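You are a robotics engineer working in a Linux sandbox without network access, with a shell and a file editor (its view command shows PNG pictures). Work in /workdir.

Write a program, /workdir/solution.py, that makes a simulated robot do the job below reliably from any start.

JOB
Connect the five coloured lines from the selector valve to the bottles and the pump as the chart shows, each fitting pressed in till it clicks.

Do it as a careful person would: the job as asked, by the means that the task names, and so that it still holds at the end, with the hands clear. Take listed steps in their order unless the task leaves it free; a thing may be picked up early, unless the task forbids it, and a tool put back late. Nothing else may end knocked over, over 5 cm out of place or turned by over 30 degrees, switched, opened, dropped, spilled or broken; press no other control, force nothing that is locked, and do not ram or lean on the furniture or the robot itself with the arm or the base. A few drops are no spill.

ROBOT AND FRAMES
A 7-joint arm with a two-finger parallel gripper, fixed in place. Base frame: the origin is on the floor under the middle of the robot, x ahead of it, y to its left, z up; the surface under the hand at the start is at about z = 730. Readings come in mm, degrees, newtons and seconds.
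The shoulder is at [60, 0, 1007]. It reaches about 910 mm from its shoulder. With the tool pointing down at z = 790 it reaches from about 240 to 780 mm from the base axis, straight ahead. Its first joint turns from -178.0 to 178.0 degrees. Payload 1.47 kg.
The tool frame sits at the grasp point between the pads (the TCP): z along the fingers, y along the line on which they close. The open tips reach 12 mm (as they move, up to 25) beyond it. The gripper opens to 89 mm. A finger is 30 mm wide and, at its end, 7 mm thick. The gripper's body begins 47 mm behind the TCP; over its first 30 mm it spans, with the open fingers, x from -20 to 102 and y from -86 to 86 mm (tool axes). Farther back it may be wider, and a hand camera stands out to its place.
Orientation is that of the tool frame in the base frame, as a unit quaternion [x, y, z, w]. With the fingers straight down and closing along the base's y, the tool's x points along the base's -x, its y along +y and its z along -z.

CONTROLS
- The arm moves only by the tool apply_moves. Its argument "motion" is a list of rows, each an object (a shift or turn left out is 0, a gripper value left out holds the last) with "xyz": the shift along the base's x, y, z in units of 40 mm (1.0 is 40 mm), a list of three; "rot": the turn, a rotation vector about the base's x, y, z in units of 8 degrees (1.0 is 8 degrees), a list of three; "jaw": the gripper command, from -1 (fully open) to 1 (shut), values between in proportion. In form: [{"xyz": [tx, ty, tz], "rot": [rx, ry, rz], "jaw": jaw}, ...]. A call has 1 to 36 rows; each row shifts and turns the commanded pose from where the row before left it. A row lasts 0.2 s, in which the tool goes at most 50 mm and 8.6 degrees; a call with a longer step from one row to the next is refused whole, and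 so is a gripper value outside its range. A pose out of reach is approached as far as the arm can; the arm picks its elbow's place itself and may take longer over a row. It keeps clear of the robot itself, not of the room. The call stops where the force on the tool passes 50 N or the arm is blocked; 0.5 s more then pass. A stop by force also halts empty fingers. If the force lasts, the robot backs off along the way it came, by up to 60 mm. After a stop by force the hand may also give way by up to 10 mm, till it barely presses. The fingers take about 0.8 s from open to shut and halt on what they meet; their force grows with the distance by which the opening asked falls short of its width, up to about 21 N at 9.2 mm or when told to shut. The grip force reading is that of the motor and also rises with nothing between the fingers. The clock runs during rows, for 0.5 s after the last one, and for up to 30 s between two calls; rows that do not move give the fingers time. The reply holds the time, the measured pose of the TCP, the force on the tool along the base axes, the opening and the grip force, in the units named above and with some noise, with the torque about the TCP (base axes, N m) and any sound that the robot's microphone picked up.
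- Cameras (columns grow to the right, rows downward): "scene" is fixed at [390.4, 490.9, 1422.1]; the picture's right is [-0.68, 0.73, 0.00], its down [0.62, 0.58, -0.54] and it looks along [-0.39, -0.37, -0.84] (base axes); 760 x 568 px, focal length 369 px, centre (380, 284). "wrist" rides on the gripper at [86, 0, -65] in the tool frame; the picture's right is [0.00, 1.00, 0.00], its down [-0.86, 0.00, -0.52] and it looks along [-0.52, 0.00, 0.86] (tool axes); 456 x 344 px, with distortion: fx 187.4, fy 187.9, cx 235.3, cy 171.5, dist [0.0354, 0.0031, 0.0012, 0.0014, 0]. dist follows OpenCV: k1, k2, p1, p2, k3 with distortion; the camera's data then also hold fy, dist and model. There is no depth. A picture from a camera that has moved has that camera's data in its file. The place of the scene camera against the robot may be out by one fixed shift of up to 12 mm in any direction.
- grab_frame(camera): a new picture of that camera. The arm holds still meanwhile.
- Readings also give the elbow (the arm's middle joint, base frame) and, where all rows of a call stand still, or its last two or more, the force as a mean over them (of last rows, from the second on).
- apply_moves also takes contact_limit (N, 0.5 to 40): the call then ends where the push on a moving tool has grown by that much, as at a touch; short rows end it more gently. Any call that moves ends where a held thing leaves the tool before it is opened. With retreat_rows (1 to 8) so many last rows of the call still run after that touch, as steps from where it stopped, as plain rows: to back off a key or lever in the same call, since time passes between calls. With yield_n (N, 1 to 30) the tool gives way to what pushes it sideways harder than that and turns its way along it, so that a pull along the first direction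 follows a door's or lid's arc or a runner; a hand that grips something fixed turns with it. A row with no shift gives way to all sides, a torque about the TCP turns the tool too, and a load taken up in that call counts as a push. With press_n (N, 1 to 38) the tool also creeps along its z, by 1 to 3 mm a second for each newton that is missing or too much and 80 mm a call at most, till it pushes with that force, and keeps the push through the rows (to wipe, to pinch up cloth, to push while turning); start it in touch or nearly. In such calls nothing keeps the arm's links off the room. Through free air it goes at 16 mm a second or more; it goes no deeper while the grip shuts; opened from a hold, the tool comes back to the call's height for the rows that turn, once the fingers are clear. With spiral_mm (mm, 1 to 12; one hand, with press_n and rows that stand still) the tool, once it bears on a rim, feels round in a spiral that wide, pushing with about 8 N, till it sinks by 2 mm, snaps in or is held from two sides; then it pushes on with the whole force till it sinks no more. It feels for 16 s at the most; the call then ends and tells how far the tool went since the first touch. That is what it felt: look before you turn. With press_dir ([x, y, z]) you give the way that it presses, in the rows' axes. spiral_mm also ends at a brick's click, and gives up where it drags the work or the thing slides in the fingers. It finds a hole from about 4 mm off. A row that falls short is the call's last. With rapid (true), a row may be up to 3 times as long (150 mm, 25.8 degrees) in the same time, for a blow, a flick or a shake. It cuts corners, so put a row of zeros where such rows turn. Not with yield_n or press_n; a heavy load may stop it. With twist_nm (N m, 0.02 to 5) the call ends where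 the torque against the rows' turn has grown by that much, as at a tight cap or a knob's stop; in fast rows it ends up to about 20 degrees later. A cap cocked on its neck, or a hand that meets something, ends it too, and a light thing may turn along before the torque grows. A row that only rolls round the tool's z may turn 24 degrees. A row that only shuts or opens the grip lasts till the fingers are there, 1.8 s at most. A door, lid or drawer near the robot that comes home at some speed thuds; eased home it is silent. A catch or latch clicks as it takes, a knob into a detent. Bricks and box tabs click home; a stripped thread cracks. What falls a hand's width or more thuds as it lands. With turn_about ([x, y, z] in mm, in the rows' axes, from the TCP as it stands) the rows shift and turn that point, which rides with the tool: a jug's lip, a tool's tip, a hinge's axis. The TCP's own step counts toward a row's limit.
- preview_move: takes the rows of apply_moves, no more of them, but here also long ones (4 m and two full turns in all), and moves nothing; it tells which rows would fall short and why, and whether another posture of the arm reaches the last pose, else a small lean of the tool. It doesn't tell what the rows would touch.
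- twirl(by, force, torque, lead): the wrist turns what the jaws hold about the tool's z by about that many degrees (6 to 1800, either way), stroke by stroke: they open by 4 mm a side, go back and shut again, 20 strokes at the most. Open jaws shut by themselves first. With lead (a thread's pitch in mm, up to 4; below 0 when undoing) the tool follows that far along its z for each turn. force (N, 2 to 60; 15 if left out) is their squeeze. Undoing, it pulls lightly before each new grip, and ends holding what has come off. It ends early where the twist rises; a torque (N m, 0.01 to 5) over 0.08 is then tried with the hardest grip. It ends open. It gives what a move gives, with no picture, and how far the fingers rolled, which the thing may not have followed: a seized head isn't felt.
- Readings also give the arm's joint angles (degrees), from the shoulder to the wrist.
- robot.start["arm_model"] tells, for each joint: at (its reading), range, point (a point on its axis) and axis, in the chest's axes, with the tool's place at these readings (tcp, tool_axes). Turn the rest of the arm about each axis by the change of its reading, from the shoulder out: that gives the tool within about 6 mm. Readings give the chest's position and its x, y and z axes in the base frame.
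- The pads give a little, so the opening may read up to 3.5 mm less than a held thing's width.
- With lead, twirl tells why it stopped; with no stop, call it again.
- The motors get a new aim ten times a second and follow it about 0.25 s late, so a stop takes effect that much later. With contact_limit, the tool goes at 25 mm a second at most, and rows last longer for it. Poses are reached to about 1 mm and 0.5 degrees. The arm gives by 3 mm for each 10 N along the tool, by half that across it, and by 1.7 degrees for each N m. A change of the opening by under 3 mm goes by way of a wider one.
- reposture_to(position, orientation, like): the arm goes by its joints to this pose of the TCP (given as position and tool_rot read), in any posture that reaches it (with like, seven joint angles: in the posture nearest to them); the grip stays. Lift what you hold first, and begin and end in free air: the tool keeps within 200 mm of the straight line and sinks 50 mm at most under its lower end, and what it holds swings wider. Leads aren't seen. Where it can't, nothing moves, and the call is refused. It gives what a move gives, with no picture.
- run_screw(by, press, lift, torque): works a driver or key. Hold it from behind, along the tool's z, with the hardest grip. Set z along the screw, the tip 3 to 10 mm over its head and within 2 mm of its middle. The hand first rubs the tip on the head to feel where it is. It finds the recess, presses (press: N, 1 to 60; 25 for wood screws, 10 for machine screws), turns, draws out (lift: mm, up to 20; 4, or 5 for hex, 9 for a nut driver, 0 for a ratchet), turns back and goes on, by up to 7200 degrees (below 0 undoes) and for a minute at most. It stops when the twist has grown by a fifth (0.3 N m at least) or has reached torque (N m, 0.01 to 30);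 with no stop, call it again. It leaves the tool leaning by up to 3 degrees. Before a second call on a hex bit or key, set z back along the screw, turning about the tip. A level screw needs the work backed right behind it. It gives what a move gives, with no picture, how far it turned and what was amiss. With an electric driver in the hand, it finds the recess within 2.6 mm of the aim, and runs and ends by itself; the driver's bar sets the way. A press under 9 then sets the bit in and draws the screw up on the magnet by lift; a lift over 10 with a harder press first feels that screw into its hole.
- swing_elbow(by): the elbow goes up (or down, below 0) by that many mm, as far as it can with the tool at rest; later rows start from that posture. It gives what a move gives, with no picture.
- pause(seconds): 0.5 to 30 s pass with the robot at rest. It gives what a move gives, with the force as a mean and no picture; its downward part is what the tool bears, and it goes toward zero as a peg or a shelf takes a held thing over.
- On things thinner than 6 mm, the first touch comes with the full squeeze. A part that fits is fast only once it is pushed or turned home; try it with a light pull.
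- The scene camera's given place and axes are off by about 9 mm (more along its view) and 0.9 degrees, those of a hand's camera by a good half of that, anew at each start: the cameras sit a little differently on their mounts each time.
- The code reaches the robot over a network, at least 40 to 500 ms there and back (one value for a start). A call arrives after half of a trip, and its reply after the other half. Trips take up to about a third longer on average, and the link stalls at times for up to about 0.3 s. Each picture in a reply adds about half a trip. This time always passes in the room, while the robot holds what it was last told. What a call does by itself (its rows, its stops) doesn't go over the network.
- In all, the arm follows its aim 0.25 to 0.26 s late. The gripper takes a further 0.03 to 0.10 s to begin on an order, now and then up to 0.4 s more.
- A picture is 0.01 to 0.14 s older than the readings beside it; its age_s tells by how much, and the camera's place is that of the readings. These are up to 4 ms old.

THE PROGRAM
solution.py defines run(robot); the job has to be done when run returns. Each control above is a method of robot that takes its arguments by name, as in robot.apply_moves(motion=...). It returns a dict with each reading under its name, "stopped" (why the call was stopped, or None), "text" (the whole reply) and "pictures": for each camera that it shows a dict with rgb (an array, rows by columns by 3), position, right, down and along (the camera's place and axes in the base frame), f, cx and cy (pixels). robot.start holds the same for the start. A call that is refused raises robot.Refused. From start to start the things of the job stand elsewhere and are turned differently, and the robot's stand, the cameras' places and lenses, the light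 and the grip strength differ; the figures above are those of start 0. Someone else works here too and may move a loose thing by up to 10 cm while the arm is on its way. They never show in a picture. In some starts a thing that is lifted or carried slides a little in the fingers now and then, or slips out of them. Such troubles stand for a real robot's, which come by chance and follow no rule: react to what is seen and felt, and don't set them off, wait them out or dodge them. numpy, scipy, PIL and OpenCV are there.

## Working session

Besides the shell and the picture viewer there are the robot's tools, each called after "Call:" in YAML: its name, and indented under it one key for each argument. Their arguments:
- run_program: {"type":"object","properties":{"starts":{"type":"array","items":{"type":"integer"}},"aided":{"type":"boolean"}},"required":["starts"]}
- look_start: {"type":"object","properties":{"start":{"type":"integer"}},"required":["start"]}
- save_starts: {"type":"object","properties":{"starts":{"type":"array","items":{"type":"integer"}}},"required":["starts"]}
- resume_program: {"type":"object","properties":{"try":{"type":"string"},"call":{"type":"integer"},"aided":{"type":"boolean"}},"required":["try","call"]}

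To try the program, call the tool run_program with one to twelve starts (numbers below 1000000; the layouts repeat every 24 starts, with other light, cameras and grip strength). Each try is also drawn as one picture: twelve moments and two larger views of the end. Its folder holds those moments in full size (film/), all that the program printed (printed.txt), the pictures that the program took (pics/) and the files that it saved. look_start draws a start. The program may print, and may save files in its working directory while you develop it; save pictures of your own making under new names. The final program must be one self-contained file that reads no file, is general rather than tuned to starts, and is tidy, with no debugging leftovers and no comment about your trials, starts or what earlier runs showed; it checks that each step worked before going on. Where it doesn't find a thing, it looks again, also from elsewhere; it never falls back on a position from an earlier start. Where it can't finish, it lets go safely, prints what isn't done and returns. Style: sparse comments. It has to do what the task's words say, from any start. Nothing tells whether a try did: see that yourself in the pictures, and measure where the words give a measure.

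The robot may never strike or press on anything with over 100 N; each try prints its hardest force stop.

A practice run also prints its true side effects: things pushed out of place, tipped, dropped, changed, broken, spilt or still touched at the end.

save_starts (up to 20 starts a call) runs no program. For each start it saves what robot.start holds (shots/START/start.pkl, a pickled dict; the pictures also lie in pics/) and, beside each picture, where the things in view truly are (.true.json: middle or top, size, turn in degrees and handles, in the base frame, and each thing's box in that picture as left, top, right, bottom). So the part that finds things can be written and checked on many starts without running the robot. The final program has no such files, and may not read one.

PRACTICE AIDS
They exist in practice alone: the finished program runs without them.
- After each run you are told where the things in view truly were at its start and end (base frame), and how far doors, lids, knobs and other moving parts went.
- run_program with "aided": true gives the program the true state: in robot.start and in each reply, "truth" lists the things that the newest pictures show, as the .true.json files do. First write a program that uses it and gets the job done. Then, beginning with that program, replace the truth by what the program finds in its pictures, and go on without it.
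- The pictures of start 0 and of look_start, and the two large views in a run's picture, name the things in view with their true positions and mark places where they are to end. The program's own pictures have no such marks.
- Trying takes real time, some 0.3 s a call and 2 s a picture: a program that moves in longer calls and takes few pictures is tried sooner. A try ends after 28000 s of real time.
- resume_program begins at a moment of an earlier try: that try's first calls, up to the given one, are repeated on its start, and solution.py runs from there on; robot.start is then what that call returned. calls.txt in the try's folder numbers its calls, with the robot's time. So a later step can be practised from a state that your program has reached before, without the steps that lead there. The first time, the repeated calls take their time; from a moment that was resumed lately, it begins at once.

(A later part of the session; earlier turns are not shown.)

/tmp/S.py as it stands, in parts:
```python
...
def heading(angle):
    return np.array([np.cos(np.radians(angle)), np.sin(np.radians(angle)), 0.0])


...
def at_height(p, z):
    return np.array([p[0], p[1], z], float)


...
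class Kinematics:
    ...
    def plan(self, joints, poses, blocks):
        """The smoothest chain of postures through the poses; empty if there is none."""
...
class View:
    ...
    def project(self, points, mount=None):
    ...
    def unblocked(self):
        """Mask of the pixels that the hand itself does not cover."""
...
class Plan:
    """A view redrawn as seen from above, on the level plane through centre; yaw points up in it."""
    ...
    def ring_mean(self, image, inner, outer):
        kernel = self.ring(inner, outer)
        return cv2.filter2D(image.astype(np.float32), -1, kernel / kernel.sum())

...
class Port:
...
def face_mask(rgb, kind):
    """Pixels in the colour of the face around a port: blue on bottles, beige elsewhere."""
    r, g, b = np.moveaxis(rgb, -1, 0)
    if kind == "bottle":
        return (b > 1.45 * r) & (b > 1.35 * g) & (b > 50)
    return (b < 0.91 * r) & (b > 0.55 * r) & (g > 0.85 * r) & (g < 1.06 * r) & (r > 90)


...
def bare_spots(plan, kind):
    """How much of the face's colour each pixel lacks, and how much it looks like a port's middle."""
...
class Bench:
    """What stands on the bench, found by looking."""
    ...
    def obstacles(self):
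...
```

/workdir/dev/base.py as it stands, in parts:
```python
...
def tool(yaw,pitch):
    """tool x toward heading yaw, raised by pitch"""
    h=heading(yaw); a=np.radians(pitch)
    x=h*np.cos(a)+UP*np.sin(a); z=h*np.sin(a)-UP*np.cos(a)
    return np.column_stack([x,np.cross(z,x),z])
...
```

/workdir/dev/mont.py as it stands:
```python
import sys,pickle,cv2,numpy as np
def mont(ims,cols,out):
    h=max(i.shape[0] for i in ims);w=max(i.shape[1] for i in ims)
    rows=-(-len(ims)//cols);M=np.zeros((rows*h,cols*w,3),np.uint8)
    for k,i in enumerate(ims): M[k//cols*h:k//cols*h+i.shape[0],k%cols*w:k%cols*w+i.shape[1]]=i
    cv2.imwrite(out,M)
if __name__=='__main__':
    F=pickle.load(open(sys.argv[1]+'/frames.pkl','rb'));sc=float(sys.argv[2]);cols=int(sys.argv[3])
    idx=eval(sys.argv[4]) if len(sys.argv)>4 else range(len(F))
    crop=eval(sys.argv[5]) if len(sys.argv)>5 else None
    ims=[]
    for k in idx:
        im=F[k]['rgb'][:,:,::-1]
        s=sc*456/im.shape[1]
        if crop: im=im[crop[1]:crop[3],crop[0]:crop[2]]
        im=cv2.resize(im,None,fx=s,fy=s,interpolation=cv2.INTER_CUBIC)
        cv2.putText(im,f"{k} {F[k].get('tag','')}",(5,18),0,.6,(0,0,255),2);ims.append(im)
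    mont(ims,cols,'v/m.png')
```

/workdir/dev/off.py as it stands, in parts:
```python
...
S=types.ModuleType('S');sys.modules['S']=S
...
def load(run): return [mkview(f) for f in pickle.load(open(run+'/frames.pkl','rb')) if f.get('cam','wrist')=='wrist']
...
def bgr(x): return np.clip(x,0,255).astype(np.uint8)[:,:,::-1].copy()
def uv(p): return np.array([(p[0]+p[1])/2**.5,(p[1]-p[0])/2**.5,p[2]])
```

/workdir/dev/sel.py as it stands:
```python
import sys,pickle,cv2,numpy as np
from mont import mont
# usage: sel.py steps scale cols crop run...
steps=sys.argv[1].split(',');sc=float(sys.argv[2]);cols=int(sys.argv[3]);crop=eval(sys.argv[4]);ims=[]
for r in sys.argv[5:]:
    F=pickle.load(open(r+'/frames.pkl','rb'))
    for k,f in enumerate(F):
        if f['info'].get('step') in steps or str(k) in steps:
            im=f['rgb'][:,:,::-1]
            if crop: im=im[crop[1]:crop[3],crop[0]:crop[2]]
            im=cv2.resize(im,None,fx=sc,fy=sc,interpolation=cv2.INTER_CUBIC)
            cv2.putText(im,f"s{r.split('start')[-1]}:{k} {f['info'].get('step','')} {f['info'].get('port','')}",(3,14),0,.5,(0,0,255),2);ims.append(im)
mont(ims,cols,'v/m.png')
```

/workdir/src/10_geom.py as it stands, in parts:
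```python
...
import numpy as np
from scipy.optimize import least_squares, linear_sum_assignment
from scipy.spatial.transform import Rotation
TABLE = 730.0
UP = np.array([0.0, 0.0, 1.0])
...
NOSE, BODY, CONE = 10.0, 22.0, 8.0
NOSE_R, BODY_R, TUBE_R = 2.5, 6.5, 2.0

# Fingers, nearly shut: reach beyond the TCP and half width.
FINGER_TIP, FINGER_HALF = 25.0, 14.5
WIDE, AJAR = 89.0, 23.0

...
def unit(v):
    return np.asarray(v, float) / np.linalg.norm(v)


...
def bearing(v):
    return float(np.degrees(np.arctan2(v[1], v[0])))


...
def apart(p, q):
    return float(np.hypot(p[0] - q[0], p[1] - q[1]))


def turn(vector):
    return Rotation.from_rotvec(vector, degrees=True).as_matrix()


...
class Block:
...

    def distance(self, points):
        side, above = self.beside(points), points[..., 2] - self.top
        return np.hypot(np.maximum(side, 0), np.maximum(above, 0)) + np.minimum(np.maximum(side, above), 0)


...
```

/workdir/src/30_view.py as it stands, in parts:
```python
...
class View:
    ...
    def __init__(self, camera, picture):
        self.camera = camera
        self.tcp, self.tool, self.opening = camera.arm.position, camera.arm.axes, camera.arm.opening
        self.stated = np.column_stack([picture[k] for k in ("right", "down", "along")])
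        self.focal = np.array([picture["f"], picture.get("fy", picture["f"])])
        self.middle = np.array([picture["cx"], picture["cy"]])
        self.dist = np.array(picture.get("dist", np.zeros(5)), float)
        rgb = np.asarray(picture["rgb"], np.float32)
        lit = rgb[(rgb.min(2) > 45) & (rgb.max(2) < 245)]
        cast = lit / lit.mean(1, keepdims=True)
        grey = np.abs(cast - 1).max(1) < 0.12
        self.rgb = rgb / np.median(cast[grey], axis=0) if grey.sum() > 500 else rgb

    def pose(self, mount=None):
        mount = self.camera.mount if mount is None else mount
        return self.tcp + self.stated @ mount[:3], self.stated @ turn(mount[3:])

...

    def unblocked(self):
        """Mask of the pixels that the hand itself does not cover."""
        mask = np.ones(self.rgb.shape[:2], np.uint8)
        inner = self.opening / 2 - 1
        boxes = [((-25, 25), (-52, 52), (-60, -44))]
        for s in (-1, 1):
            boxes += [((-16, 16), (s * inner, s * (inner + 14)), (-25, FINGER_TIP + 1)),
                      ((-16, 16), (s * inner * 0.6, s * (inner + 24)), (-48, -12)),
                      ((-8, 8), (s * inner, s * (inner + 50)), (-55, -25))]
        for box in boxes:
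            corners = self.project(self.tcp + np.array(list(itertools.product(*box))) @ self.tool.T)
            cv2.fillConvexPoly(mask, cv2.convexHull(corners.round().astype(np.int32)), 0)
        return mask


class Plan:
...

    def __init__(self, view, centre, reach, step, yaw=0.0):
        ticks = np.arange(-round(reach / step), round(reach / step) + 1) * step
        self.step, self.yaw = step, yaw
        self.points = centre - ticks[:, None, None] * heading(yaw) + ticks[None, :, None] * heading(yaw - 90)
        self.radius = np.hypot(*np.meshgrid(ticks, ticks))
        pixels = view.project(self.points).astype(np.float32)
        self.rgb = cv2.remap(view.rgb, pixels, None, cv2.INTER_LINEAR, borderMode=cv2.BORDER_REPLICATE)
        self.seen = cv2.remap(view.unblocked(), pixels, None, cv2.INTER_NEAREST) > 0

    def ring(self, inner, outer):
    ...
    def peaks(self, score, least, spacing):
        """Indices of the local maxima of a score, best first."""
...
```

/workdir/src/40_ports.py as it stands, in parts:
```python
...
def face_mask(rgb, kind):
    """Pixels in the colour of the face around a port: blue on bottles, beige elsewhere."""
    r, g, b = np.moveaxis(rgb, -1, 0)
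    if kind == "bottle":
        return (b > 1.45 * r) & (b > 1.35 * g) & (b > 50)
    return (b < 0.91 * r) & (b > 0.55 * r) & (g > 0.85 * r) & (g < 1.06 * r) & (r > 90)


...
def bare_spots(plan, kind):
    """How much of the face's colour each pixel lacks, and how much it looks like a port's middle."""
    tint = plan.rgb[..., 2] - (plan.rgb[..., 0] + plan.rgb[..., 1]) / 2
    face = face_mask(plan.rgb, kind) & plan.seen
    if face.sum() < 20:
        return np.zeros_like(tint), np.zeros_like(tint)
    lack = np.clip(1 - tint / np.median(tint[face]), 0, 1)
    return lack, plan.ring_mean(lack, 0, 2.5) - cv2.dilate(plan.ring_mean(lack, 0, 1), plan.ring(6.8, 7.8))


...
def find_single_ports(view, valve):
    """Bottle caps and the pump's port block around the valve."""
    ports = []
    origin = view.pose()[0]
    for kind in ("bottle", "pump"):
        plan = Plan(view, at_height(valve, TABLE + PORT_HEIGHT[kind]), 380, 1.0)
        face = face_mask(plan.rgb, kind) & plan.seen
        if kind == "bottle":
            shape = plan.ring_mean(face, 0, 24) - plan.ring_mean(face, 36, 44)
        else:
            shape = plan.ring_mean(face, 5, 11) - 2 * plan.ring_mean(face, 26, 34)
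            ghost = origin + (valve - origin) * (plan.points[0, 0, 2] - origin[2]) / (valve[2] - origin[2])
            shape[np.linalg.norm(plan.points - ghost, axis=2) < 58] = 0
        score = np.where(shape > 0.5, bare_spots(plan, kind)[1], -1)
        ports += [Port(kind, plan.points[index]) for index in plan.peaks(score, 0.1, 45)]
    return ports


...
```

View /workdir/v/m.png

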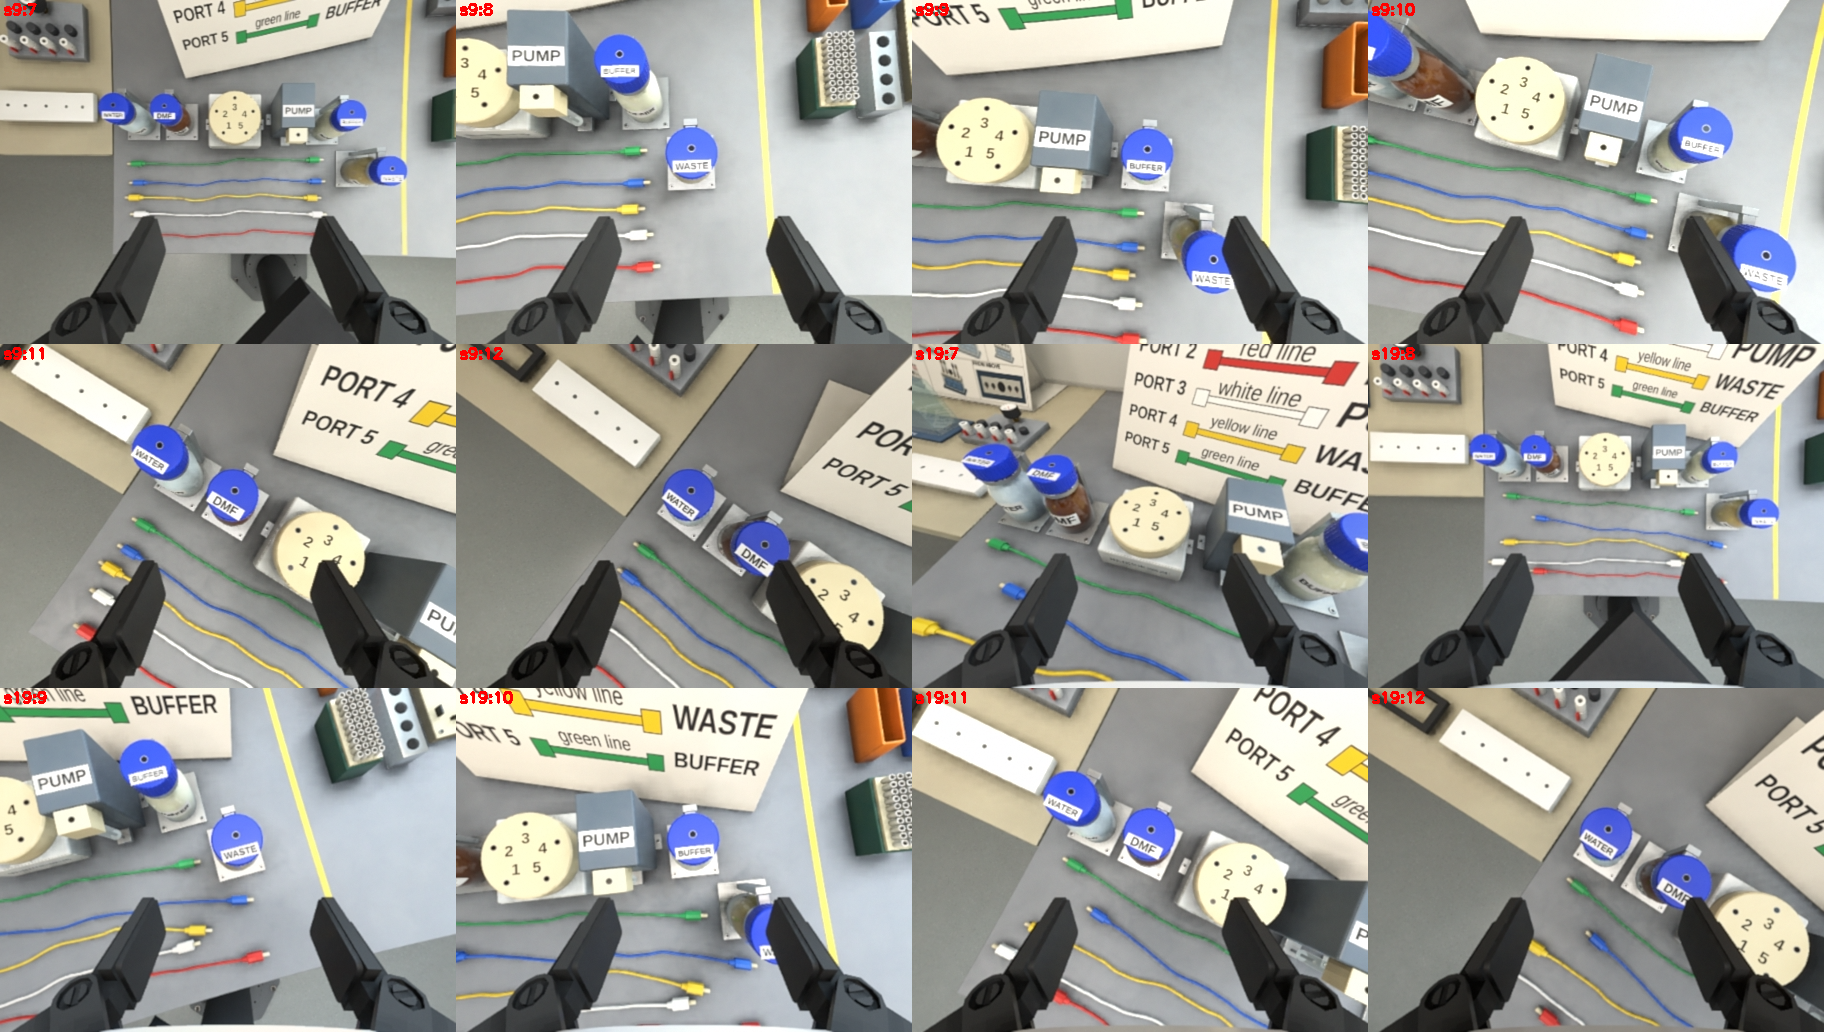

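```bash
cd /workdir && cat > dev/t.py <<'E'
from off import *
ims=[]
for r,ks in (('014_start9',(7,10)),('014_start19',(8,10)),('014_start2',(7,10)),('014_start16',(7,10))):
    V=load('runs/'+r); inf=V[-1].f['info']; valve=np.mean([p for k,p,n in inf['ports'][:5]],0); y=inf['yaw']
    pump=S.at_height(valve-42*S.heading(y)-112*S.heading(y+90),830)
    for k in ks:
        pl=S.Plan(V[k],pump,40,0.4,y)
        lack,score=S.bare_spots(pl,'pump')
        print(r,k,pl.rgb[100,120],V[k].f['rgb'][tuple(V[k].project(pl.points[100,120]).round().astype(int)[::-1])],pl.rgb[100,100],score[90:110,90:110].max())
        ims+=[bgr(pl.rgb),bgr(np.dstack([lack*255,lack*255,S.face_mask(pl.rgb,'pump')*255]))]
mont(ims,8,'v/m.png')
E
python3 dev/t.py
```

```text
014_start9 7 [252.69 247.78 228.87] [254 251 224] [84.16 81.01 67.79] 0.23189431
014_start9 10 [255.   252.8  256.98] [255 255 255] [68.48 63.68 51.25] -0.017292202
014_start19 8 [256.39 253.19 248.53] [255 255 249] [159.76 154.8  143.41] -0.082200825
014_start19 10 [261.17 253.69 227.05] [254 254 232] [117.75 108.52  93.07] 0.19648564
014_start2 7 [239.79 226.76 190.93] [242 228 188] [53.16 46.87 34.  ] 0.45543098
014_start2 10 [241.23 225.28 184.26] [242 226 183] [45.68 42.56 40.11] 0.8229167
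014_start16 7 [227.4  214.46 177.27] [231 217 173] [54.65 50.74 35.6 ] 0.4086552
014_start16 10 [222.98 207.77 169.49] [225 210 167] [43.46 43.23 41.07] 0.8429457
```

View /workdir/v/m.png

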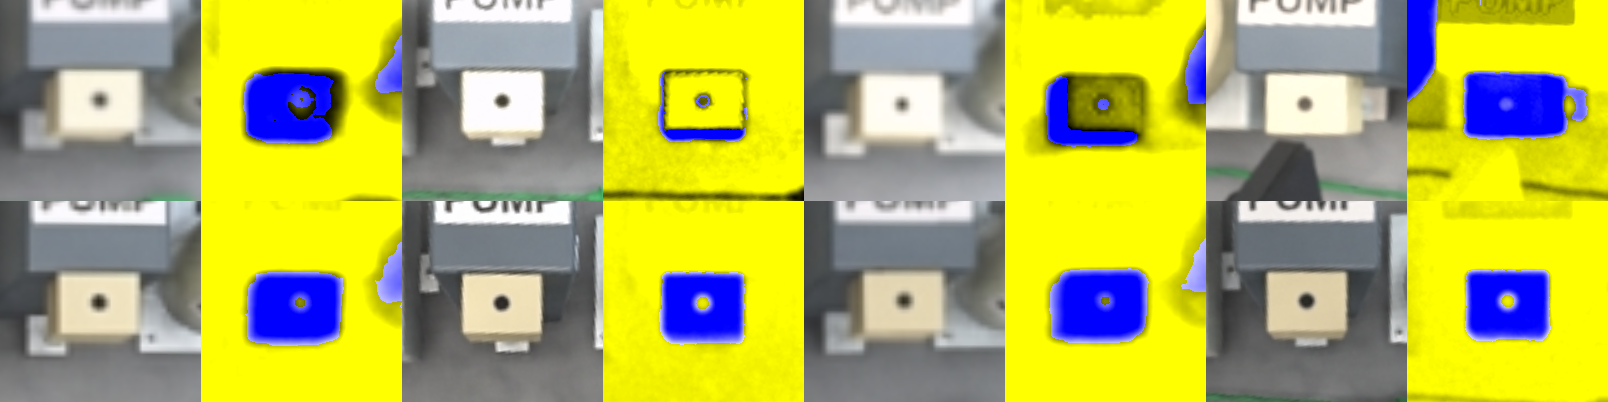

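```bash
cd /workdir && python3 - <<'E'
import re
p='src/40_ports.py';s=open(p).read()
s=s.replace('''    return (b < 0.91 * r) & (b > 0.55 * r) & (g > 0.85 * r) & (g < 1.06 * r) & (r > 90)
''','''    glare = (r > 243) & (r > b - 6)
    return ((b < 0.91 * r) | glare) & (b > 0.55 * r) & (g > 0.85 * r) & (g < 1.06 * r) & (r > 90)
''')
s=s.replace('''    tint = plan.rgb[..., 2] - (plan.rgb[..., 0] + plan.rgb[..., 1]) / 2
''','''    mix, gain = ((-1, -1, 2), 1.0) if kind == "bottle" else ((1, 1, -1), 1.4)
    tint = plan.rgb @ np.array(mix, np.float32)
''').replace("np.clip(1 - tint / np.median(tint[face]), 0, 1)","np.clip(gain * (1 - tint / np.median(tint[face])), 0, 1)")
s=s.replace("plan.ring_mean(face, 5, 11) - 2 * plan.ring_mean(face, 26, 34)","plan.ring_mean(face, 5, 11) - plan.ring_mean(face, 24, 30)")
open(p,'w').write(s)
E
python3 dev/sel.py chart 1.3 3 None runs/014_start{2,3,7,9,16,19}
```

```text
(no output)
```

View /workdir/v/m.png

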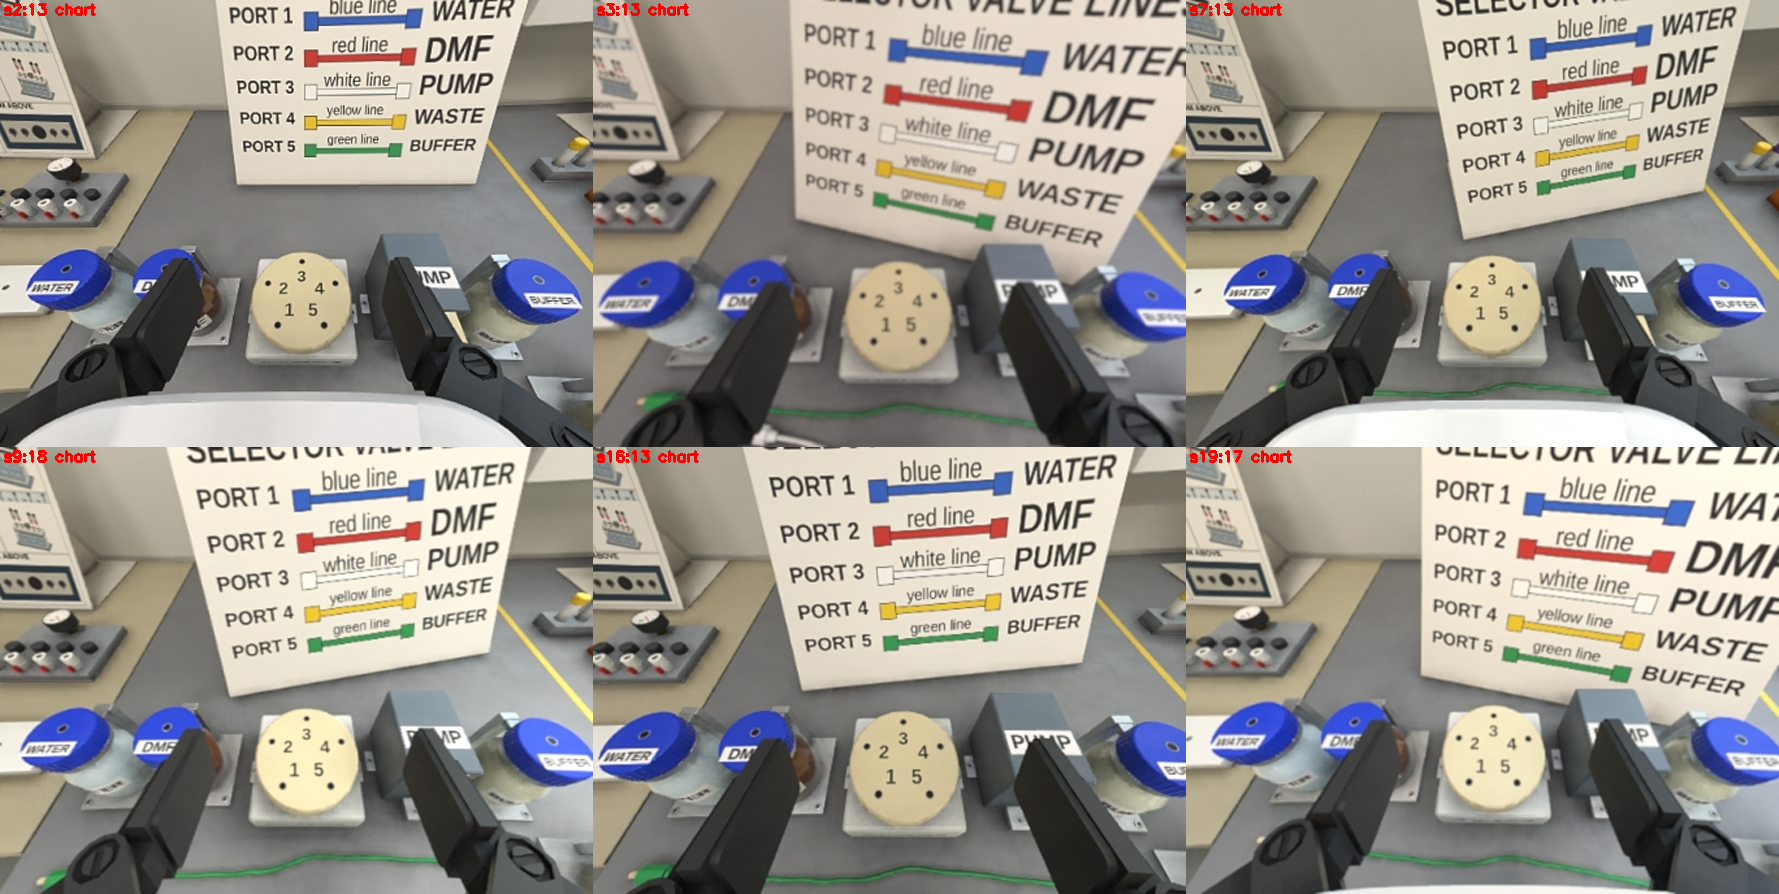

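```bash
cd /workdir && cat > dev/t.py <<'E'
from off import *
for r in sorted(glob.glob('runs/01[34]_*')):
    V=load(r); out={}
    vs=[v for v in V if v.f['info'].get('step')=='overview'][:3]
    for v in vs:
        ub=v.unblocked()
        for t in v.f['truth']:
            if 'fitting' in t['name'] and t['tilt']>60:
                x,y=v.project(np.array(t['centre'],float)).round().astype(int)
                if 2<x<453 and 2<y<341 and ub[y,x]:
                    out.setdefault(t['name'][0],[]).append(v.rgb[y-1:y+2,x-1:x+2].mean((0,1)))
                    out.setdefault('t',[]).append(np.median(v.rgb[max(0,y-12):y+12,max(0,x-12):x+12].reshape(-1,3),0))
    print(r[5:],vs[0].focal.round(),vs[0].dist[:2],' '.join(f"{k}{np.median(x,0).astype(int)}" for k,x in sorted(out.items())))
E
python3 dev/t.py; python3 dev/sel.py pre 2 6 "(160,60,310,200)" runs/014_start{2,3,9}
```

```text
013_start0 [187. 188.] [0.04 0.  ] b[ 56  94 176] g[ 60 149  85] r[186  64  60] t[106 106 104] w[217 214 212] y[214 179  52]
013_start1 [187. 188.] [0.04 0.  ] b[ 56  93 179] g[ 57 143  82] r[188  55  48] t[111 110 108] w[248 242 239] y[225 182  54]
013_start5 [187. 188.] [0.04 0.  ] b[ 70 110 202] g[ 65 157  93] r[203  65  59] t[127 127 122] w[247 244 241] y[247 211  75]
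014_start16 [187. 188.] [0.04 0.  ] b[ 62  94 177] g[ 66 144  88] r[200  73  70] t[115 115 117] w[233 230 228] y[231 194  63]
014_start19 [187. 188.] [0.04 0.  ] b[ 81 130 230] g[ 73 170 102] r[224  97  91] t[141 148 148] w[253 247 242] y[242 210  77]
014_start2 [187. 188.] [0.04 0.  ] b[ 69 109 201] g[ 70 160  95] r[205  76  71] t[130 130 128] w[249 246 242] y[240 200  68]
014_start3 [187. 188.] [0.04 0.  ] b[ 65 102 195] g[ 67 151  93] r[219  76  73] t[127 125 126] w[237 245 249] y[247 212  68]
014_start7 [187. 188.] [0.04 0.  ] b[ 66 101 189] g[ 67 152  92] r[214  80  76] t[127 126 125] w[245 244 243] y[232 195  61]
014_start9 [187. 188.] [0.04 0.  ] b[ 75 118 221] g[ 76 177 107] r[246  99  95] t[146 145 141] w[253 250 255] y[251 227  78]
```

View /workdir/v/m.png

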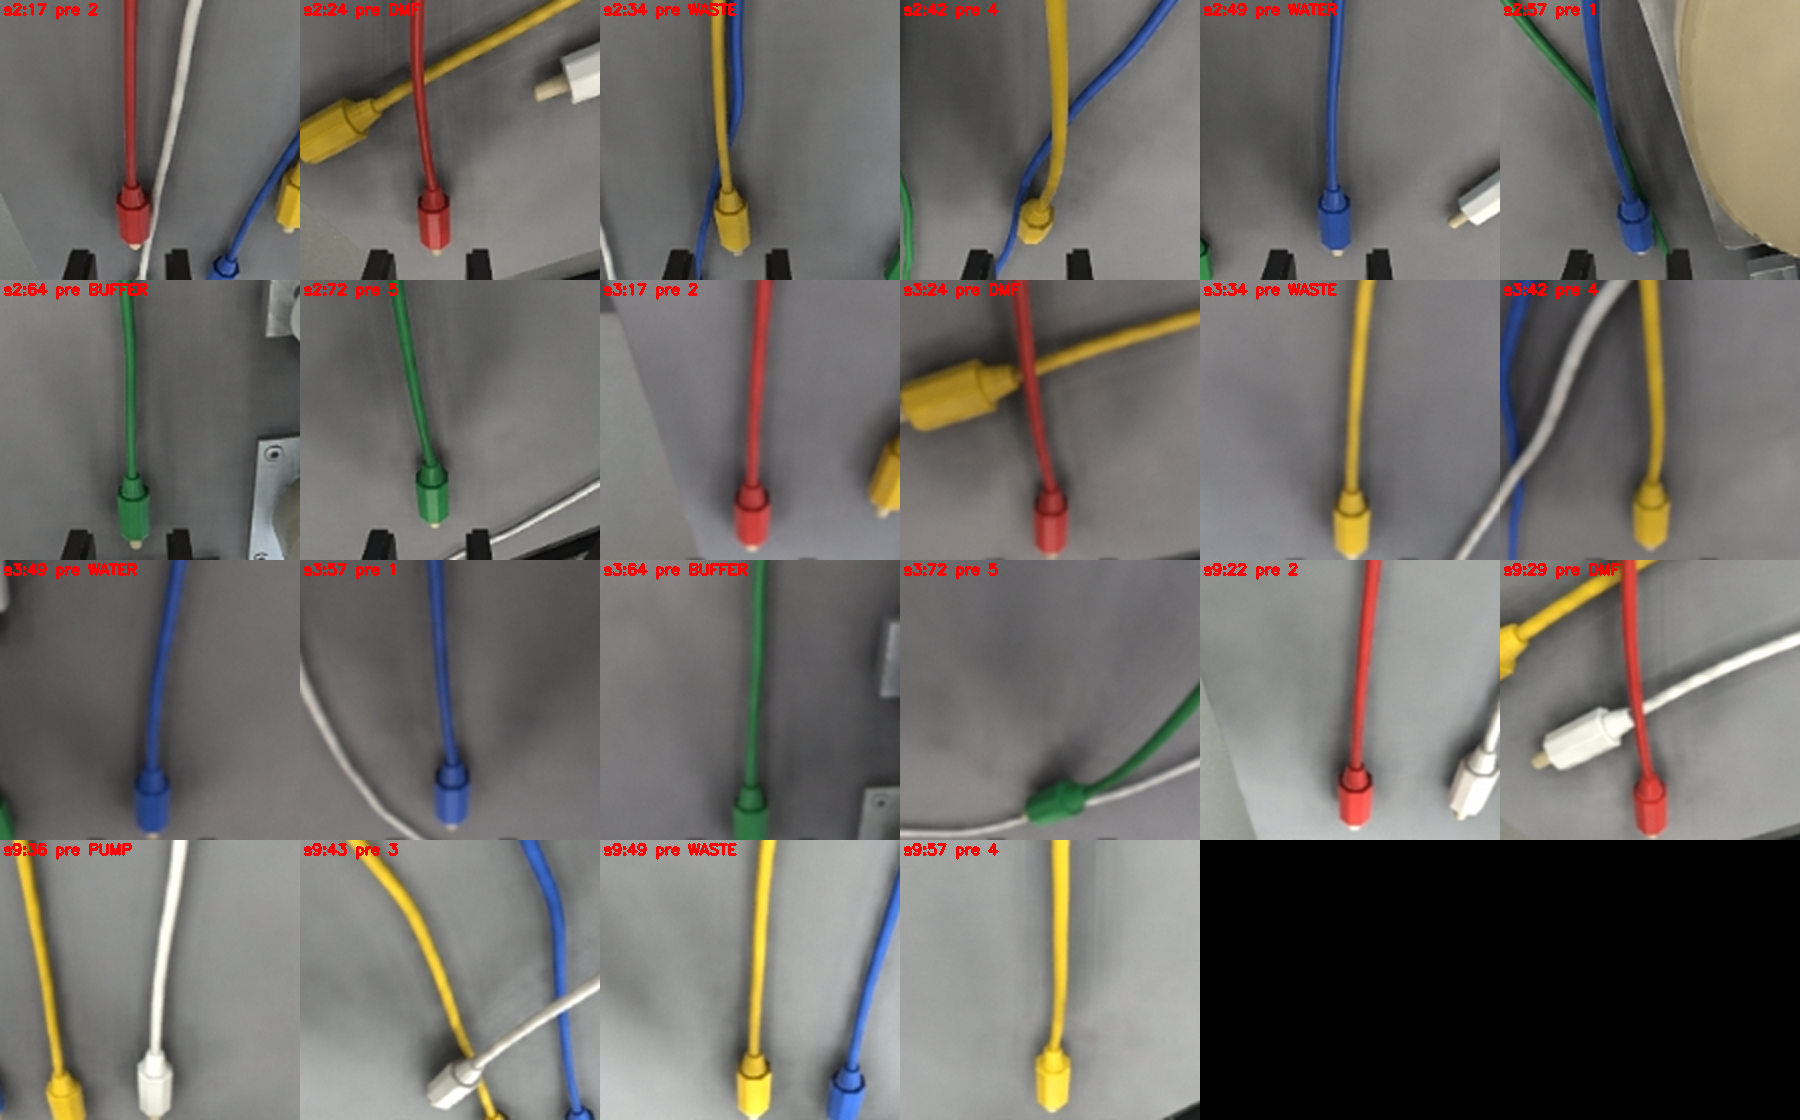

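```bash
cd /workdir && python3 - <<'E'
p='src/10_geom.py';s=open(p).read()
s=s.replace('''NOSE_R, BODY_R, TUBE_R = 2.5, 6.5, 2.0
''','''NOSE_R, BODY_R, TUBE_R = 2.5, 6.5, 2.0
TUBE = 360.0
PAINT = {"red": (205, 72, 68), "yellow": (230, 193, 60), "green": (66, 152, 92), "blue": (64, 102, 192)}
COLOURS = [*PAINT, "white"]
''')
s=s.replace('''    def distance(self, points):
''','''    def corners(self):
        rim = [self.centre + self.radius * heading(self.yaw + a) + turn(self.yaw * UP) @ (np.sign(heading(a)) * (*self.half, 0))
               for a in range(15, 360, 30)]
        return np.array([at_height(p, z) for p in rim for z in (TABLE, self.top)])

    def distance(self, points):
''')
open(p,'w').write(s)
p='src/30_view.py';s=open(p).read()
s=s.replace('''    def pose(self, mount=None):
''','''    def tint(self, colour):
        """For each pixel, about 1 where it has a line's colour and 0 where it has not."""
        if colour not in self.tints:
            if colour == "white":
                light = self.rgb.min(2)
                around = cv2.medianBlur(light.clip(0, 255).astype(np.uint8), 45).astype(np.float32)
                tint = (light - around) / np.minimum(0.8 * around, 250 - around).clip(40, None)
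            else:
                chroma = self.rgb - self.rgb.mean(2, keepdims=True)
                paint = PAINT[colour] - np.mean(PAINT[colour])
                astray = np.linalg.norm(np.cross(chroma, unit(paint)), axis=2)
                tint = (chroma @ unit(paint) - 1.5 * np.maximum(astray - 6, 0)) / np.linalg.norm(paint)
            self.tints[colour] = tint.clip(0, 1.2).astype(np.float32)
        return self.tints[colour]

    def pose(self, mount=None):
''')
s=s.replace('''if grey.sum() > 500 else rgb
''','''if grey.sum() > 500 else rgb
        self.tints = {}
''')
s=s.replace('''    def unblocked(self):
        """Mask of the pixels that the hand itself does not cover."""''','''    def unblocked(self, blocks=()):
        """Mask of the pixels that neither the hand nor the blocks cover."""''')
s=s.replace('''        for box in boxes:
            corners = self.project(self.tcp + np.array(list(itertools.product(*box))) @ self.tool.T)
            cv2.fillConvexPoly(mask, cv2.convexHull(corners.round().astype(np.int32)), 0)
''','''        solids = [self.tcp + np.array(list(itertools.product(*box))) @ self.tool.T for box in boxes]
        for corners in solids + [block.corners() for block in blocks]:
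            cv2.fillConvexPoly(mask, cv2.convexHull(self.project(corners).round().astype(np.int32)), 0)
''')
s=s.replace("def __init__(self, view, centre, reach, step, yaw=0.0):","def __init__(self, view, centre, reach, step, yaw=0.0, blocks=()):")
s=s.replace('''        pixels = view.project(self.points).astype(np.float32)
        self.rgb = cv2.remap(view.rgb, pixels, None, cv2.INTER_LINEAR, borderMode=cv2.BORDER_REPLICATE)
        self.seen = cv2.remap(view.unblocked(), pixels, None, cv2.INTER_NEAREST) > 0
''','''        self.pixels = view.project(self.points).astype(np.float32)
        self.rgb = self.redraw(view.rgb)
        self.seen = cv2.remap(view.unblocked(blocks), self.pixels, None, cv2.INTER_NEAREST) > 0

    def redraw(self, image):
        return cv2.remap(image, self.pixels, None, cv2.INTER_LINEAR, borderMode=cv2.BORDER_REPLICATE)
''')
open(p,'w').write(s)
E
cat > src/60_lines.py <<'E'
@dataclass(eq=False)
class Fitting:
    """The middle of a fitting's body, and its axis toward the nose."""
    colour: str
    centre: np.ndarray
    axis: np.ndarray
    quality: float = 0.0

    @property
    def tip(self):
        return self.centre + self.axis * (BODY / 2 + NOSE)

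    @property
    def dip(self):
        return float(np.degrees(np.arcsin(-self.axis[2])))

    def outline(self, view, pixels):
        """Signed distances of pixels from the coloured part and from the nose."""
        side = unit(np.cross(self.axis, UP))
        angles = np.radians(np.arange(0, 360, 15))
        circle = np.outer(np.cos(angles), side) + np.outer(np.sin(angles), np.cross(side, self.axis))
        end = -BODY / 2 - CONE
        rims = np.array([(BODY / 2, NOSE_R), (BODY / 2 + NOSE, NOSE_R), (-BODY / 2, BODY_R), (BODY / 2, BODY_R),
                         (-BODY / 2, 4.6), (end, 3.0), (end, TUBE_R), (end - 20, TUBE_R)])
        drawn = view.project(self.centre + rims[:, :1, None] * self.axis + rims[:, 1:, None] * circle)
        angles = angles + np.radians(bearing((drawn[3] - drawn[2]).mean(0)))
        normals = np.array([np.cos(angles), np.sin(angles)])
        support = (drawn.reshape(4, -1, 2) @ normals).max(1)
        distance = ((pixels @ normals)[:, None] - support).max(2)
        return distance[:, 1:].min(1), distance[:, 0]


class Patch:
    """The pixels of a view around a fitting."""

    def __init__(self, view, fitting, blocks):
        self.view = view
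        scale = view.focal[0] / max((fitting.centre - view.pose()[0]) @ view.pose()[1][:, 2], 60)
        reach = int(32 * scale)
        pixels = np.mgrid[-reach:reach + 1, -reach:reach + 1].reshape(2, -1).T + view.project(fitting.centre).astype(int)
        near = np.minimum(*fitting.outline(view, pixels)) < 2 + 4 * scale
        behind = view.project(fitting.centre - np.outer((BODY / 2 + CONE, BODY / 2 + CONE + 16), fitting.axis))
        near &= np.linalg.norm(pixels - behind[0], axis=1) < np.linalg.norm(pixels - behind[1], axis=1)
        clear = sample(view.unblocked(blocks), pixels) > 0
        self.usable = (near & clear).sum() > 0.8 * near.sum()
        self.pixels = pixels[near & clear]
        self.values = sample(view.tint(fitting.colour), self.pixels)

    def misfit(self, fitting):
        """What is left of the tint after taking out the fitting's silhouette, as a share of the whole."""
        body, nose = (0.5 - 0.5 * np.tanh(d / 0.9) for d in fitting.outline(self.view, self.pixels))
        shape = body + nose * (1 - body) * {"yellow": 0.3, "white": 0.15}.get(fitting.colour, 0)
        strength = max(shape @ self.values / (shape @ shape + 1e-6), 0.35)
        return (self.values - strength * shape) / (np.linalg.norm(self.values) + 0.1)


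def sample(image, pixels):
    return map_coordinates(image, np.moveaxis(pixels, -1, 0)[::-1], order=1)


def fit_fitting(guess, views, blocks):
    """Moves a fitting until its silhouette matches the views; its quality tells how well it does."""
    def posed(x):
        return Fitting(guess.colour, x[:3], heading(x[3]) * np.cos(np.radians(x[4])) - UP * np.sin(np.radians(x[4])))

    def misfit(x):
        dip = np.radians(x[4])
        resting = TABLE + max(BODY_R * np.cos(dip) + BODY / 2 * abs(np.sin(dip)), (BODY / 2 + NOSE) * np.sin(dip) + 2)
        return np.concatenate([patch.misfit(posed(x)) for patch in patches] + [[(x[2] - resting) / 40, x[4] / 500]])

    x = np.array([*guess.centre, bearing(guess.axis), guess.dip])
    for _ in range(2):
        patches = [patch for patch in (Patch(view, posed(x), blocks) for view in views) if patch.usable]
        if not patches:
            return posed(x)
        x = x + least_squares(lambda step: misfit(x + step), np.zeros(5), x_scale=(2, 2, 2, 8, 8), ftol=1e-3, max_nfev=15).x
    fitting = posed(x)
    fitting.quality = 1 - float(np.median([np.linalg.norm(patch.misfit(fitting)) for patch in patches]))
    return fitting


class Survey:
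    """What lies on the table, from several views."""

    def __init__(self, views, centre, blocks):
        self.views, self.blocks = views, blocks
        plans = [Plan(view, at_height(centre, TABLE + 5), 400, 1.6, blocks=blocks) for view in views]
        self.plan = plans[0]
        seen = np.array([plan.seen for plan in plans])
        self.plan.seen = seen.any(0)
        self.tints = {}
        for colour in COLOURS:
            layers = np.array([plan.redraw(view.tint(colour)) for plan, view in zip(plans, views)])
            self.tints[colour] = ((np.sqrt(layers) * seen).sum(0) / seen.sum(0).clip(1, None)) ** 2

    def fittings(self, colour):
        plan, tint = self.plan, self.tints[colour].astype(np.float32)
        offsets = plan.points[:41, :41] - plan.points[20, 20]
        yaws, scores = range(0, 360, 15), []
        for yaw in yaws:
            along, across = offsets @ heading(yaw), np.abs(offsets @ heading(yaw + 90))
            body = (np.abs(along) < BODY / 2) & (across < BODY_R)
            tube = (along < -BODY / 2) & (along > -30) & (across < 3)
            around = (along > -26) & (along < 24) & (across < 13) & ~body & ~tube
            kernel = body / body.sum() + 0.3 * tube / tube.sum() - 1.5 * around / around.sum()
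            scores.append(cv2.filter2D(tint, -1, kernel))
        scores = np.array(scores)
        guesses = [Fitting(colour, at_height(plan.points[index], TABLE + BODY_R), heading(yaws[scores[:, *index].argmax()]), scores[:, *index].max())
                   for index in plan.peaks(scores.max(0), 0.15, 22)[:8]]
        return [(g, fit_fitting(g, self.views, self.blocks)) for g in guesses]


E
sed -i 's/^from scipy.optimize/from scipy.ndimage import map_coordinates\nfrom scipy.optimize/' src/10_geom.py
cat >> dev/off.py <<'E'
def benchof(V):
    inf=V[-1].f['info']; b=S.Bench.__new__(S.Bench); b.yaw=inf['yaw']
    b.ports=[S.Port(k,p,b.yaw,n) for k,p,n in inf['ports']]; b.valve_ports=b.ports[:5]
    if not any(p.kind=='pump' for p in b.ports): b.ports.append(S.Port('pump',S.at_height(b.valve-42*S.heading(b.yaw)-112*S.heading(b.yaw+90),830)))
    b.uv=lambda p:((np.array(p)-S.at_height(b.valve,730))@S.turn(b.yaw*S.UP)).round(1)
    return b
E
cat > dev/t.py <<'E'
from off import *
import itertools,time
rows=[];fp=[]
for r in sys.argv[1:]:
    V=load(r); b=benchof(V); blocks=b.obstacles()
    for key,g in itertools.groupby(V,lambda v:(v.f['info'].get('step'),v.f['info'].get('port'))):
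        if key[0]!='overview':continue
        vs=list(g); t0=time.time()
        sv=S.Survey(vs,b.valve-130*S.heading(b.yaw),blocks)
        T=list({(t['name'],tuple(np.array(t['centre'])//6)):t for v in vs for t in v.f['truth']}.values())
        for c in S.COLOURS:
            ts=[t for t in T if t['name']==c+' fitting' and t['tilt']>30]; fs=sv.fittings(c)
            for t in ts:
                m=[(g,f) for g,f in fs if S.apart(f.centre,t['centre'])<8]
                if not m: print(r,key,'MISS',c,b.uv(t['centre']),t['tilt']);continue
                g,f=m[0]; d=f.centre+f.axis-t['centre']; a=S.heading(S.bearing(f.axis))
                row=[S.COLOURS.index(c),g.quality,f.quality,d@a,d@np.cross(S.UP,a),d[2],(S.bearing(a)-t['yaw'])%180-90,f.dip,90-t['tilt']]
                rows.append(row)
                if f.quality<.65 or abs(row[3])>2.5 or abs(row[6])>8 or abs(abs(row[7])-row[8])>10: print(r[5:],key[1],c,b.uv(t['centre']),np.round(row[1:],2))
            for g,f in fs:
                if all(S.apart(f.centre,t['centre'])>=8 for t in ts):
                    fp.append(f.quality)
                    if f.quality>.55: print(r[5:],key[1],'FALSE',c,b.uv(f.centre),round(g.quality,2),round(f.quality,2))
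print('time',time.time()-t0)
R=np.array(rows)
for k,c in enumerate(S.COLOURS): X=R[R[:,0]==k][:,1:]; print(c,len(X),'med',np.median(X,0),'sd',X.std(0),'min',X.min(0)[:2])
print(len(fp),np.sort(fp)[-8:])
E
time python3 dev/t.py runs/014_start{2,3,9}
```

```text
014_start2 2 yellow [-177.1 -162.4    7. ] [ 0.82  0.86 -0.53 -0.49  0.81  5.28 13.13  2.  ]
014_start2 2 FALSE white [233.7 110.1  10.2] 0.65 0.68
014_start2 DMF yellow [-177.1 -162.4    7. ] [ 0.85  0.86 -0.18 -0.35  0.26  4.98 12.11  2.  ]
014_start2 DMF blue [-145.5  172.6    6. ] [ 0.77  0.76 -5.91  0.75  3.33 -3.27 14.43  0.  ]
014_start2 DMF white [-200.8  154.5    6. ] [ 0.83  0.7  -0.52  0.1   3.   -1.43 14.8   0.  ]
014_start2 PUMP white [-200.8  154.5    6. ] [ 0.81  0.71 -0.5  -0.14  2.32 -0.93 12.16  0.  ]
014_start2 WASTE white [-200.8  154.5    6. ] [ 0.84  0.7  -0.1   0.06  1.5  -0.92 11.91  0.  ]
014_start2 4 FALSE red [60.  88.3  8. ] 0.19 0.56
014_start2 4 yellow [-144.3    9.2   10. ] [ 0.69  0.85 -0.53  0.3   0.2  -9.76 23.87 22.  ]
014_start2 4 green [ -96.7 -191.2    6. ] [  0.51   0.78  -1.43  -0.64   1.29  -4.41 -10.74   0.  ]
014_start2 4 white [-240.4 -234.9    6. ] [ 0.76  0.73 -0.86  0.9   4.34 -0.35 24.61  0.  ]
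014_start2 WATER white [-240.4 -234.9    6. ] [ 0.79  0.73 -1.11  0.98  4.27 -0.43 24.64  0.  ]
014_start2 1 white [-240.4 -234.9    6. ] [ 0.86  0.71 -0.52  0.87  3.86 -0.74 25.6   0.  ]
014_start2 BUFFER white [-240.4 -234.9    6. ] [ 0.82  0.71 -0.96  0.9   4.49 -0.57 23.9   0.  ]
014_start2 5 FALSE green [  63.2 -255.6    7.7] 0.29 0.56
014_start2 5 white [-239.7 -235.6    6. ] [ 0.86  0.68 -0.81  0.07  2.34 -1.45 12.87  0.  ]
014_start3 2 FALSE white [-341.1  -53.7    6.3] 0.51 0.63
014_start3 2 FALSE white [-413.2 -238.4   11.4] 0.49 0.67
014_start3 DMF FALSE red [67.8 90.2 12.2] 0.18 0.56
014_start3 DMF FALSE green [184.6  28.7   9.6] 0.26 0.64
014_start3 DMF FALSE white [-341.4  -54.4    6.2] 0.54 0.64
014_start3 DMF FALSE white [163.8 149.6  13. ] 0.44 0.6
014_start3 PUMP FALSE red [ 71.4 230.7   9.1] 0.59 0.61
014_start3 PUMP FALSE green [181.9  28.6  13.1] 0.21 0.64
014_start3 PUMP FALSE white [-341.5  -54.4    6.5] 0.55 0.64
014_start3 PUMP FALSE white [-414.2 -238.6   12.1] 0.46 0.61
014_start3 WASTE FALSE red [ 71.6 231.1   8. ] 0.59 0.63
014_start3 WASTE FALSE red [90.7 91.8 12.8] 0.18 0.6
014_start3 WASTE FALSE green [184.4  28.6   9.5] 0.34 0.64
014_start3 WASTE FALSE green [ 399.9 -210.2   19.2] 0.21 1.0
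014_start3 WASTE FALSE white [-341.2  -54.2    6. ] 0.51 0.63
014_start3 WASTE FALSE white [-413.3 -238.6   11.3] 0.48 0.65
014_start3 4 FALSE red [ 72.2 232.    7.3] 0.56 0.63
014_start3 4 FALSE red [92.6 75.8 13. ] 0.19 0.65
014_start3 4 green [ -88.8 -175.9    6. ] [ 0.46  0.62 -4.44  1.16  5.05  3.39 -7.23  0.  ]
014_start3 4 FALSE white [-341.7  -54.8    5.8] 0.53 0.66
014_start3 4 FALSE white [-414.7 -239.4   11.7] 0.47 0.59
014_start3 WATER FALSE red [ 71.6 230.4   8.7] 0.6 0.62
014_start3 WATER FALSE yellow [242.1  13.1   8.5] 0.57 0.57
014_start3 WATER FALSE green [184.2  28.6   9.6] 0.26 0.64
014_start3 WATER FALSE blue [-129.9  204.9    9.4] 0.4 0.61
014_start3 WATER FALSE white [-342.2  -54.5    5.9] 0.55 0.63
014_start3 WATER FALSE white [-413.1 -238.    11.5] 0.49 0.67
014_start3 1 FALSE red [ 69.9 227.7   7.5] 0.2 0.67
014_start3 1 FALSE red [ 81.2 100.6 -13.6] 0.18 0.59
014_start3 1 FALSE white [-342.   -54.4    5.8] 0.55 0.66
014_start3 1 FALSE white [-413.3 -238.4   11.6] 0.47 0.67
014_start3 BUFFER FALSE red [91.1 92.2 12.9] 0.18 0.6
014_start3 BUFFER FALSE red [ 69.9 228.5   7.8] 0.17 0.7
014_start3 BUFFER FALSE green [180.9  28.5  14.6] 0.29 0.65
014_start3 BUFFER FALSE white [-341.7  -54.1    6. ] 0.52 0.65
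014_start3 BUFFER FALSE white [-413.3 -238.8   11.4] 0.5 0.67
014_start3 5 FALSE red [ 70.2 228.6   8. ] 0.17 0.7
014_start3 5 FALSE red [82.7 79.  12.7] 0.15 0.6
014_start3 5 green [-223.5  -26.3    9. ] [  0.61   0.8    0.06   1.11  -1.25 -38.73   8.78  18.  ]
014_start3 5 FALSE green [ -52.8 -259.6    8.8] 0.24 0.58
014_start3 5 FALSE white [-342.4  -54.4    5.9] 0.52 0.67
014_start9 2 FALSE red [-249.7  196.6    8.9] 0.57 0.61
014_start9 2 FALSE green [ 221.5 -171.6   12. ] 0.91 0.59
014_start9 2 white [-203.5 -185.8    6. ] [ 0.95  0.73  0.45  0.21  4.25  2.08 15.78  0.  ]
014_start9 2 FALSE white [-342.7  -51.6    7.8] 0.69 0.61
014_start9 2 FALSE white [112.1 106.4  16.3] 0.62 0.61
014_start9 DMF FALSE red [92.8 92.5  7.4] 0.25 0.61
014_start9 DMF FALSE green [ 222.5 -172.8   11. ] 0.89 0.59
014_start9 DMF FALSE green [ 222.2 -172.7   11.2] 0.54 0.59
014_start9 DMF white [-201.5  213.7    6. ] [ 0.93  0.76  0.21 -0.07  2.05 -0.72 10.79  0.  ]
014_start9 DMF FALSE white [-341.5  -51.3    8.6] 0.7 0.61
014_start9 PUMP FALSE green [ 222.1 -172.4   11.4] 0.91 0.58
014_start9 PUMP FALSE green [ 221.9 -172.4   11.3] 0.55 0.58
014_start9 PUMP white [-203.5 -185.8    6. ] [ 1.    0.74  0.28  0.02  4.67  1.61 18.17  0.  ]
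014_start9 PUMP FALSE white [-340.   -51.     9.3] 0.71 0.63
014_start9 PUMP FALSE white [113.1 102.3  16.1] 0.57 0.57
014_start9 3 FALSE red [104.7  99.2  12.8] 0.17 0.57
014_start9 3 FALSE green [ 222.3 -172.1   11.2] 0.87 0.58
014_start9 3 FALSE green [ 222.1 -172.1   11.1] 0.52 0.58
014_start9 3 white [-172.2 -123.7    8. ] [  0.69   0.65   1.1    0.62   1.33 -24.42  10.16  11.  ]
014_start9 3 FALSE white [-338.8  -50.8   10.1] 0.7 0.64
014_start9 WASTE FALSE green [ 222.4 -172.4   11.2] 0.86 0.59
014_start9 WASTE FALSE green [ 222.3 -172.4   11.2] 0.51 0.59
014_start9 WASTE white [73.6 -6.4  6. ] [ 0.53  0.    0.61 -2.5   0.5   2.   -0.    0.  ]
014_start9 WASTE FALSE white [-337.4  -50.3   10.6] 0.72 0.65
014_start9 4 FALSE green [ 222.5 -172.7   11.1] 0.85 0.58
014_start9 4 FALSE green [ 220.6 -170.4   11.2] 0.7 0.62
014_start9 4 blue [-129.2 -181.1    6. ] [0.54 0.49 0.29 0.86 0.8  0.14 0.18 0.  ]
014_start9 4 white [73.6 -6.4  6. ] [ 0.52  0.    0.61 -2.5   0.5   2.   -0.    0.  ]
014_start9 4 FALSE white [-343.1  -51.8    6.6] 0.69 0.6
time 5.375488519668579
red 9 med [ 0.8   0.83 -0.01 -0.03  0.75 -0.14  4.42  0.  ] sd [0.1  0.02 0.49 0.36 0.53 0.95 2.96 1.57] min [0.62 0.81]
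yellow 29 med [ 0.78  0.85 -0.16 -0.3   0.93 -0.32  6.02  0.  ] sd [0.07 0.02 0.41 0.36 0.59 2.77 5.73 4.02] min [0.68 0.79]
green 46 med [ 0.83  0.82 -0.7  -0.13  1.   -0.09  2.72  0.  ] sd [0.11 0.03 0.66 0.4  0.81 5.85 3.02 2.62] min [0.46 0.62]
blue 38 med [ 0.77  0.83 -0.81  0.12  1.18  0.57  5.9   0.  ] sd [0.09 0.06 0.93 0.39 0.65 2.43 3.05 1.6 ] min [0.54 0.49]
white 45 med [ 0.84  0.72  0.4   0.02  2.16 -0.35  5.29  0.  ] sd [0.11 0.16 0.6  0.68 1.36 3.77 7.02 1.62] min [0.52 0.  ]
625 [0.67 0.67 0.67 0.67 0.68 0.7  0.7  1.  ]
real	2m31.335s
user	2m29.042s
sys	0m0.794s
```

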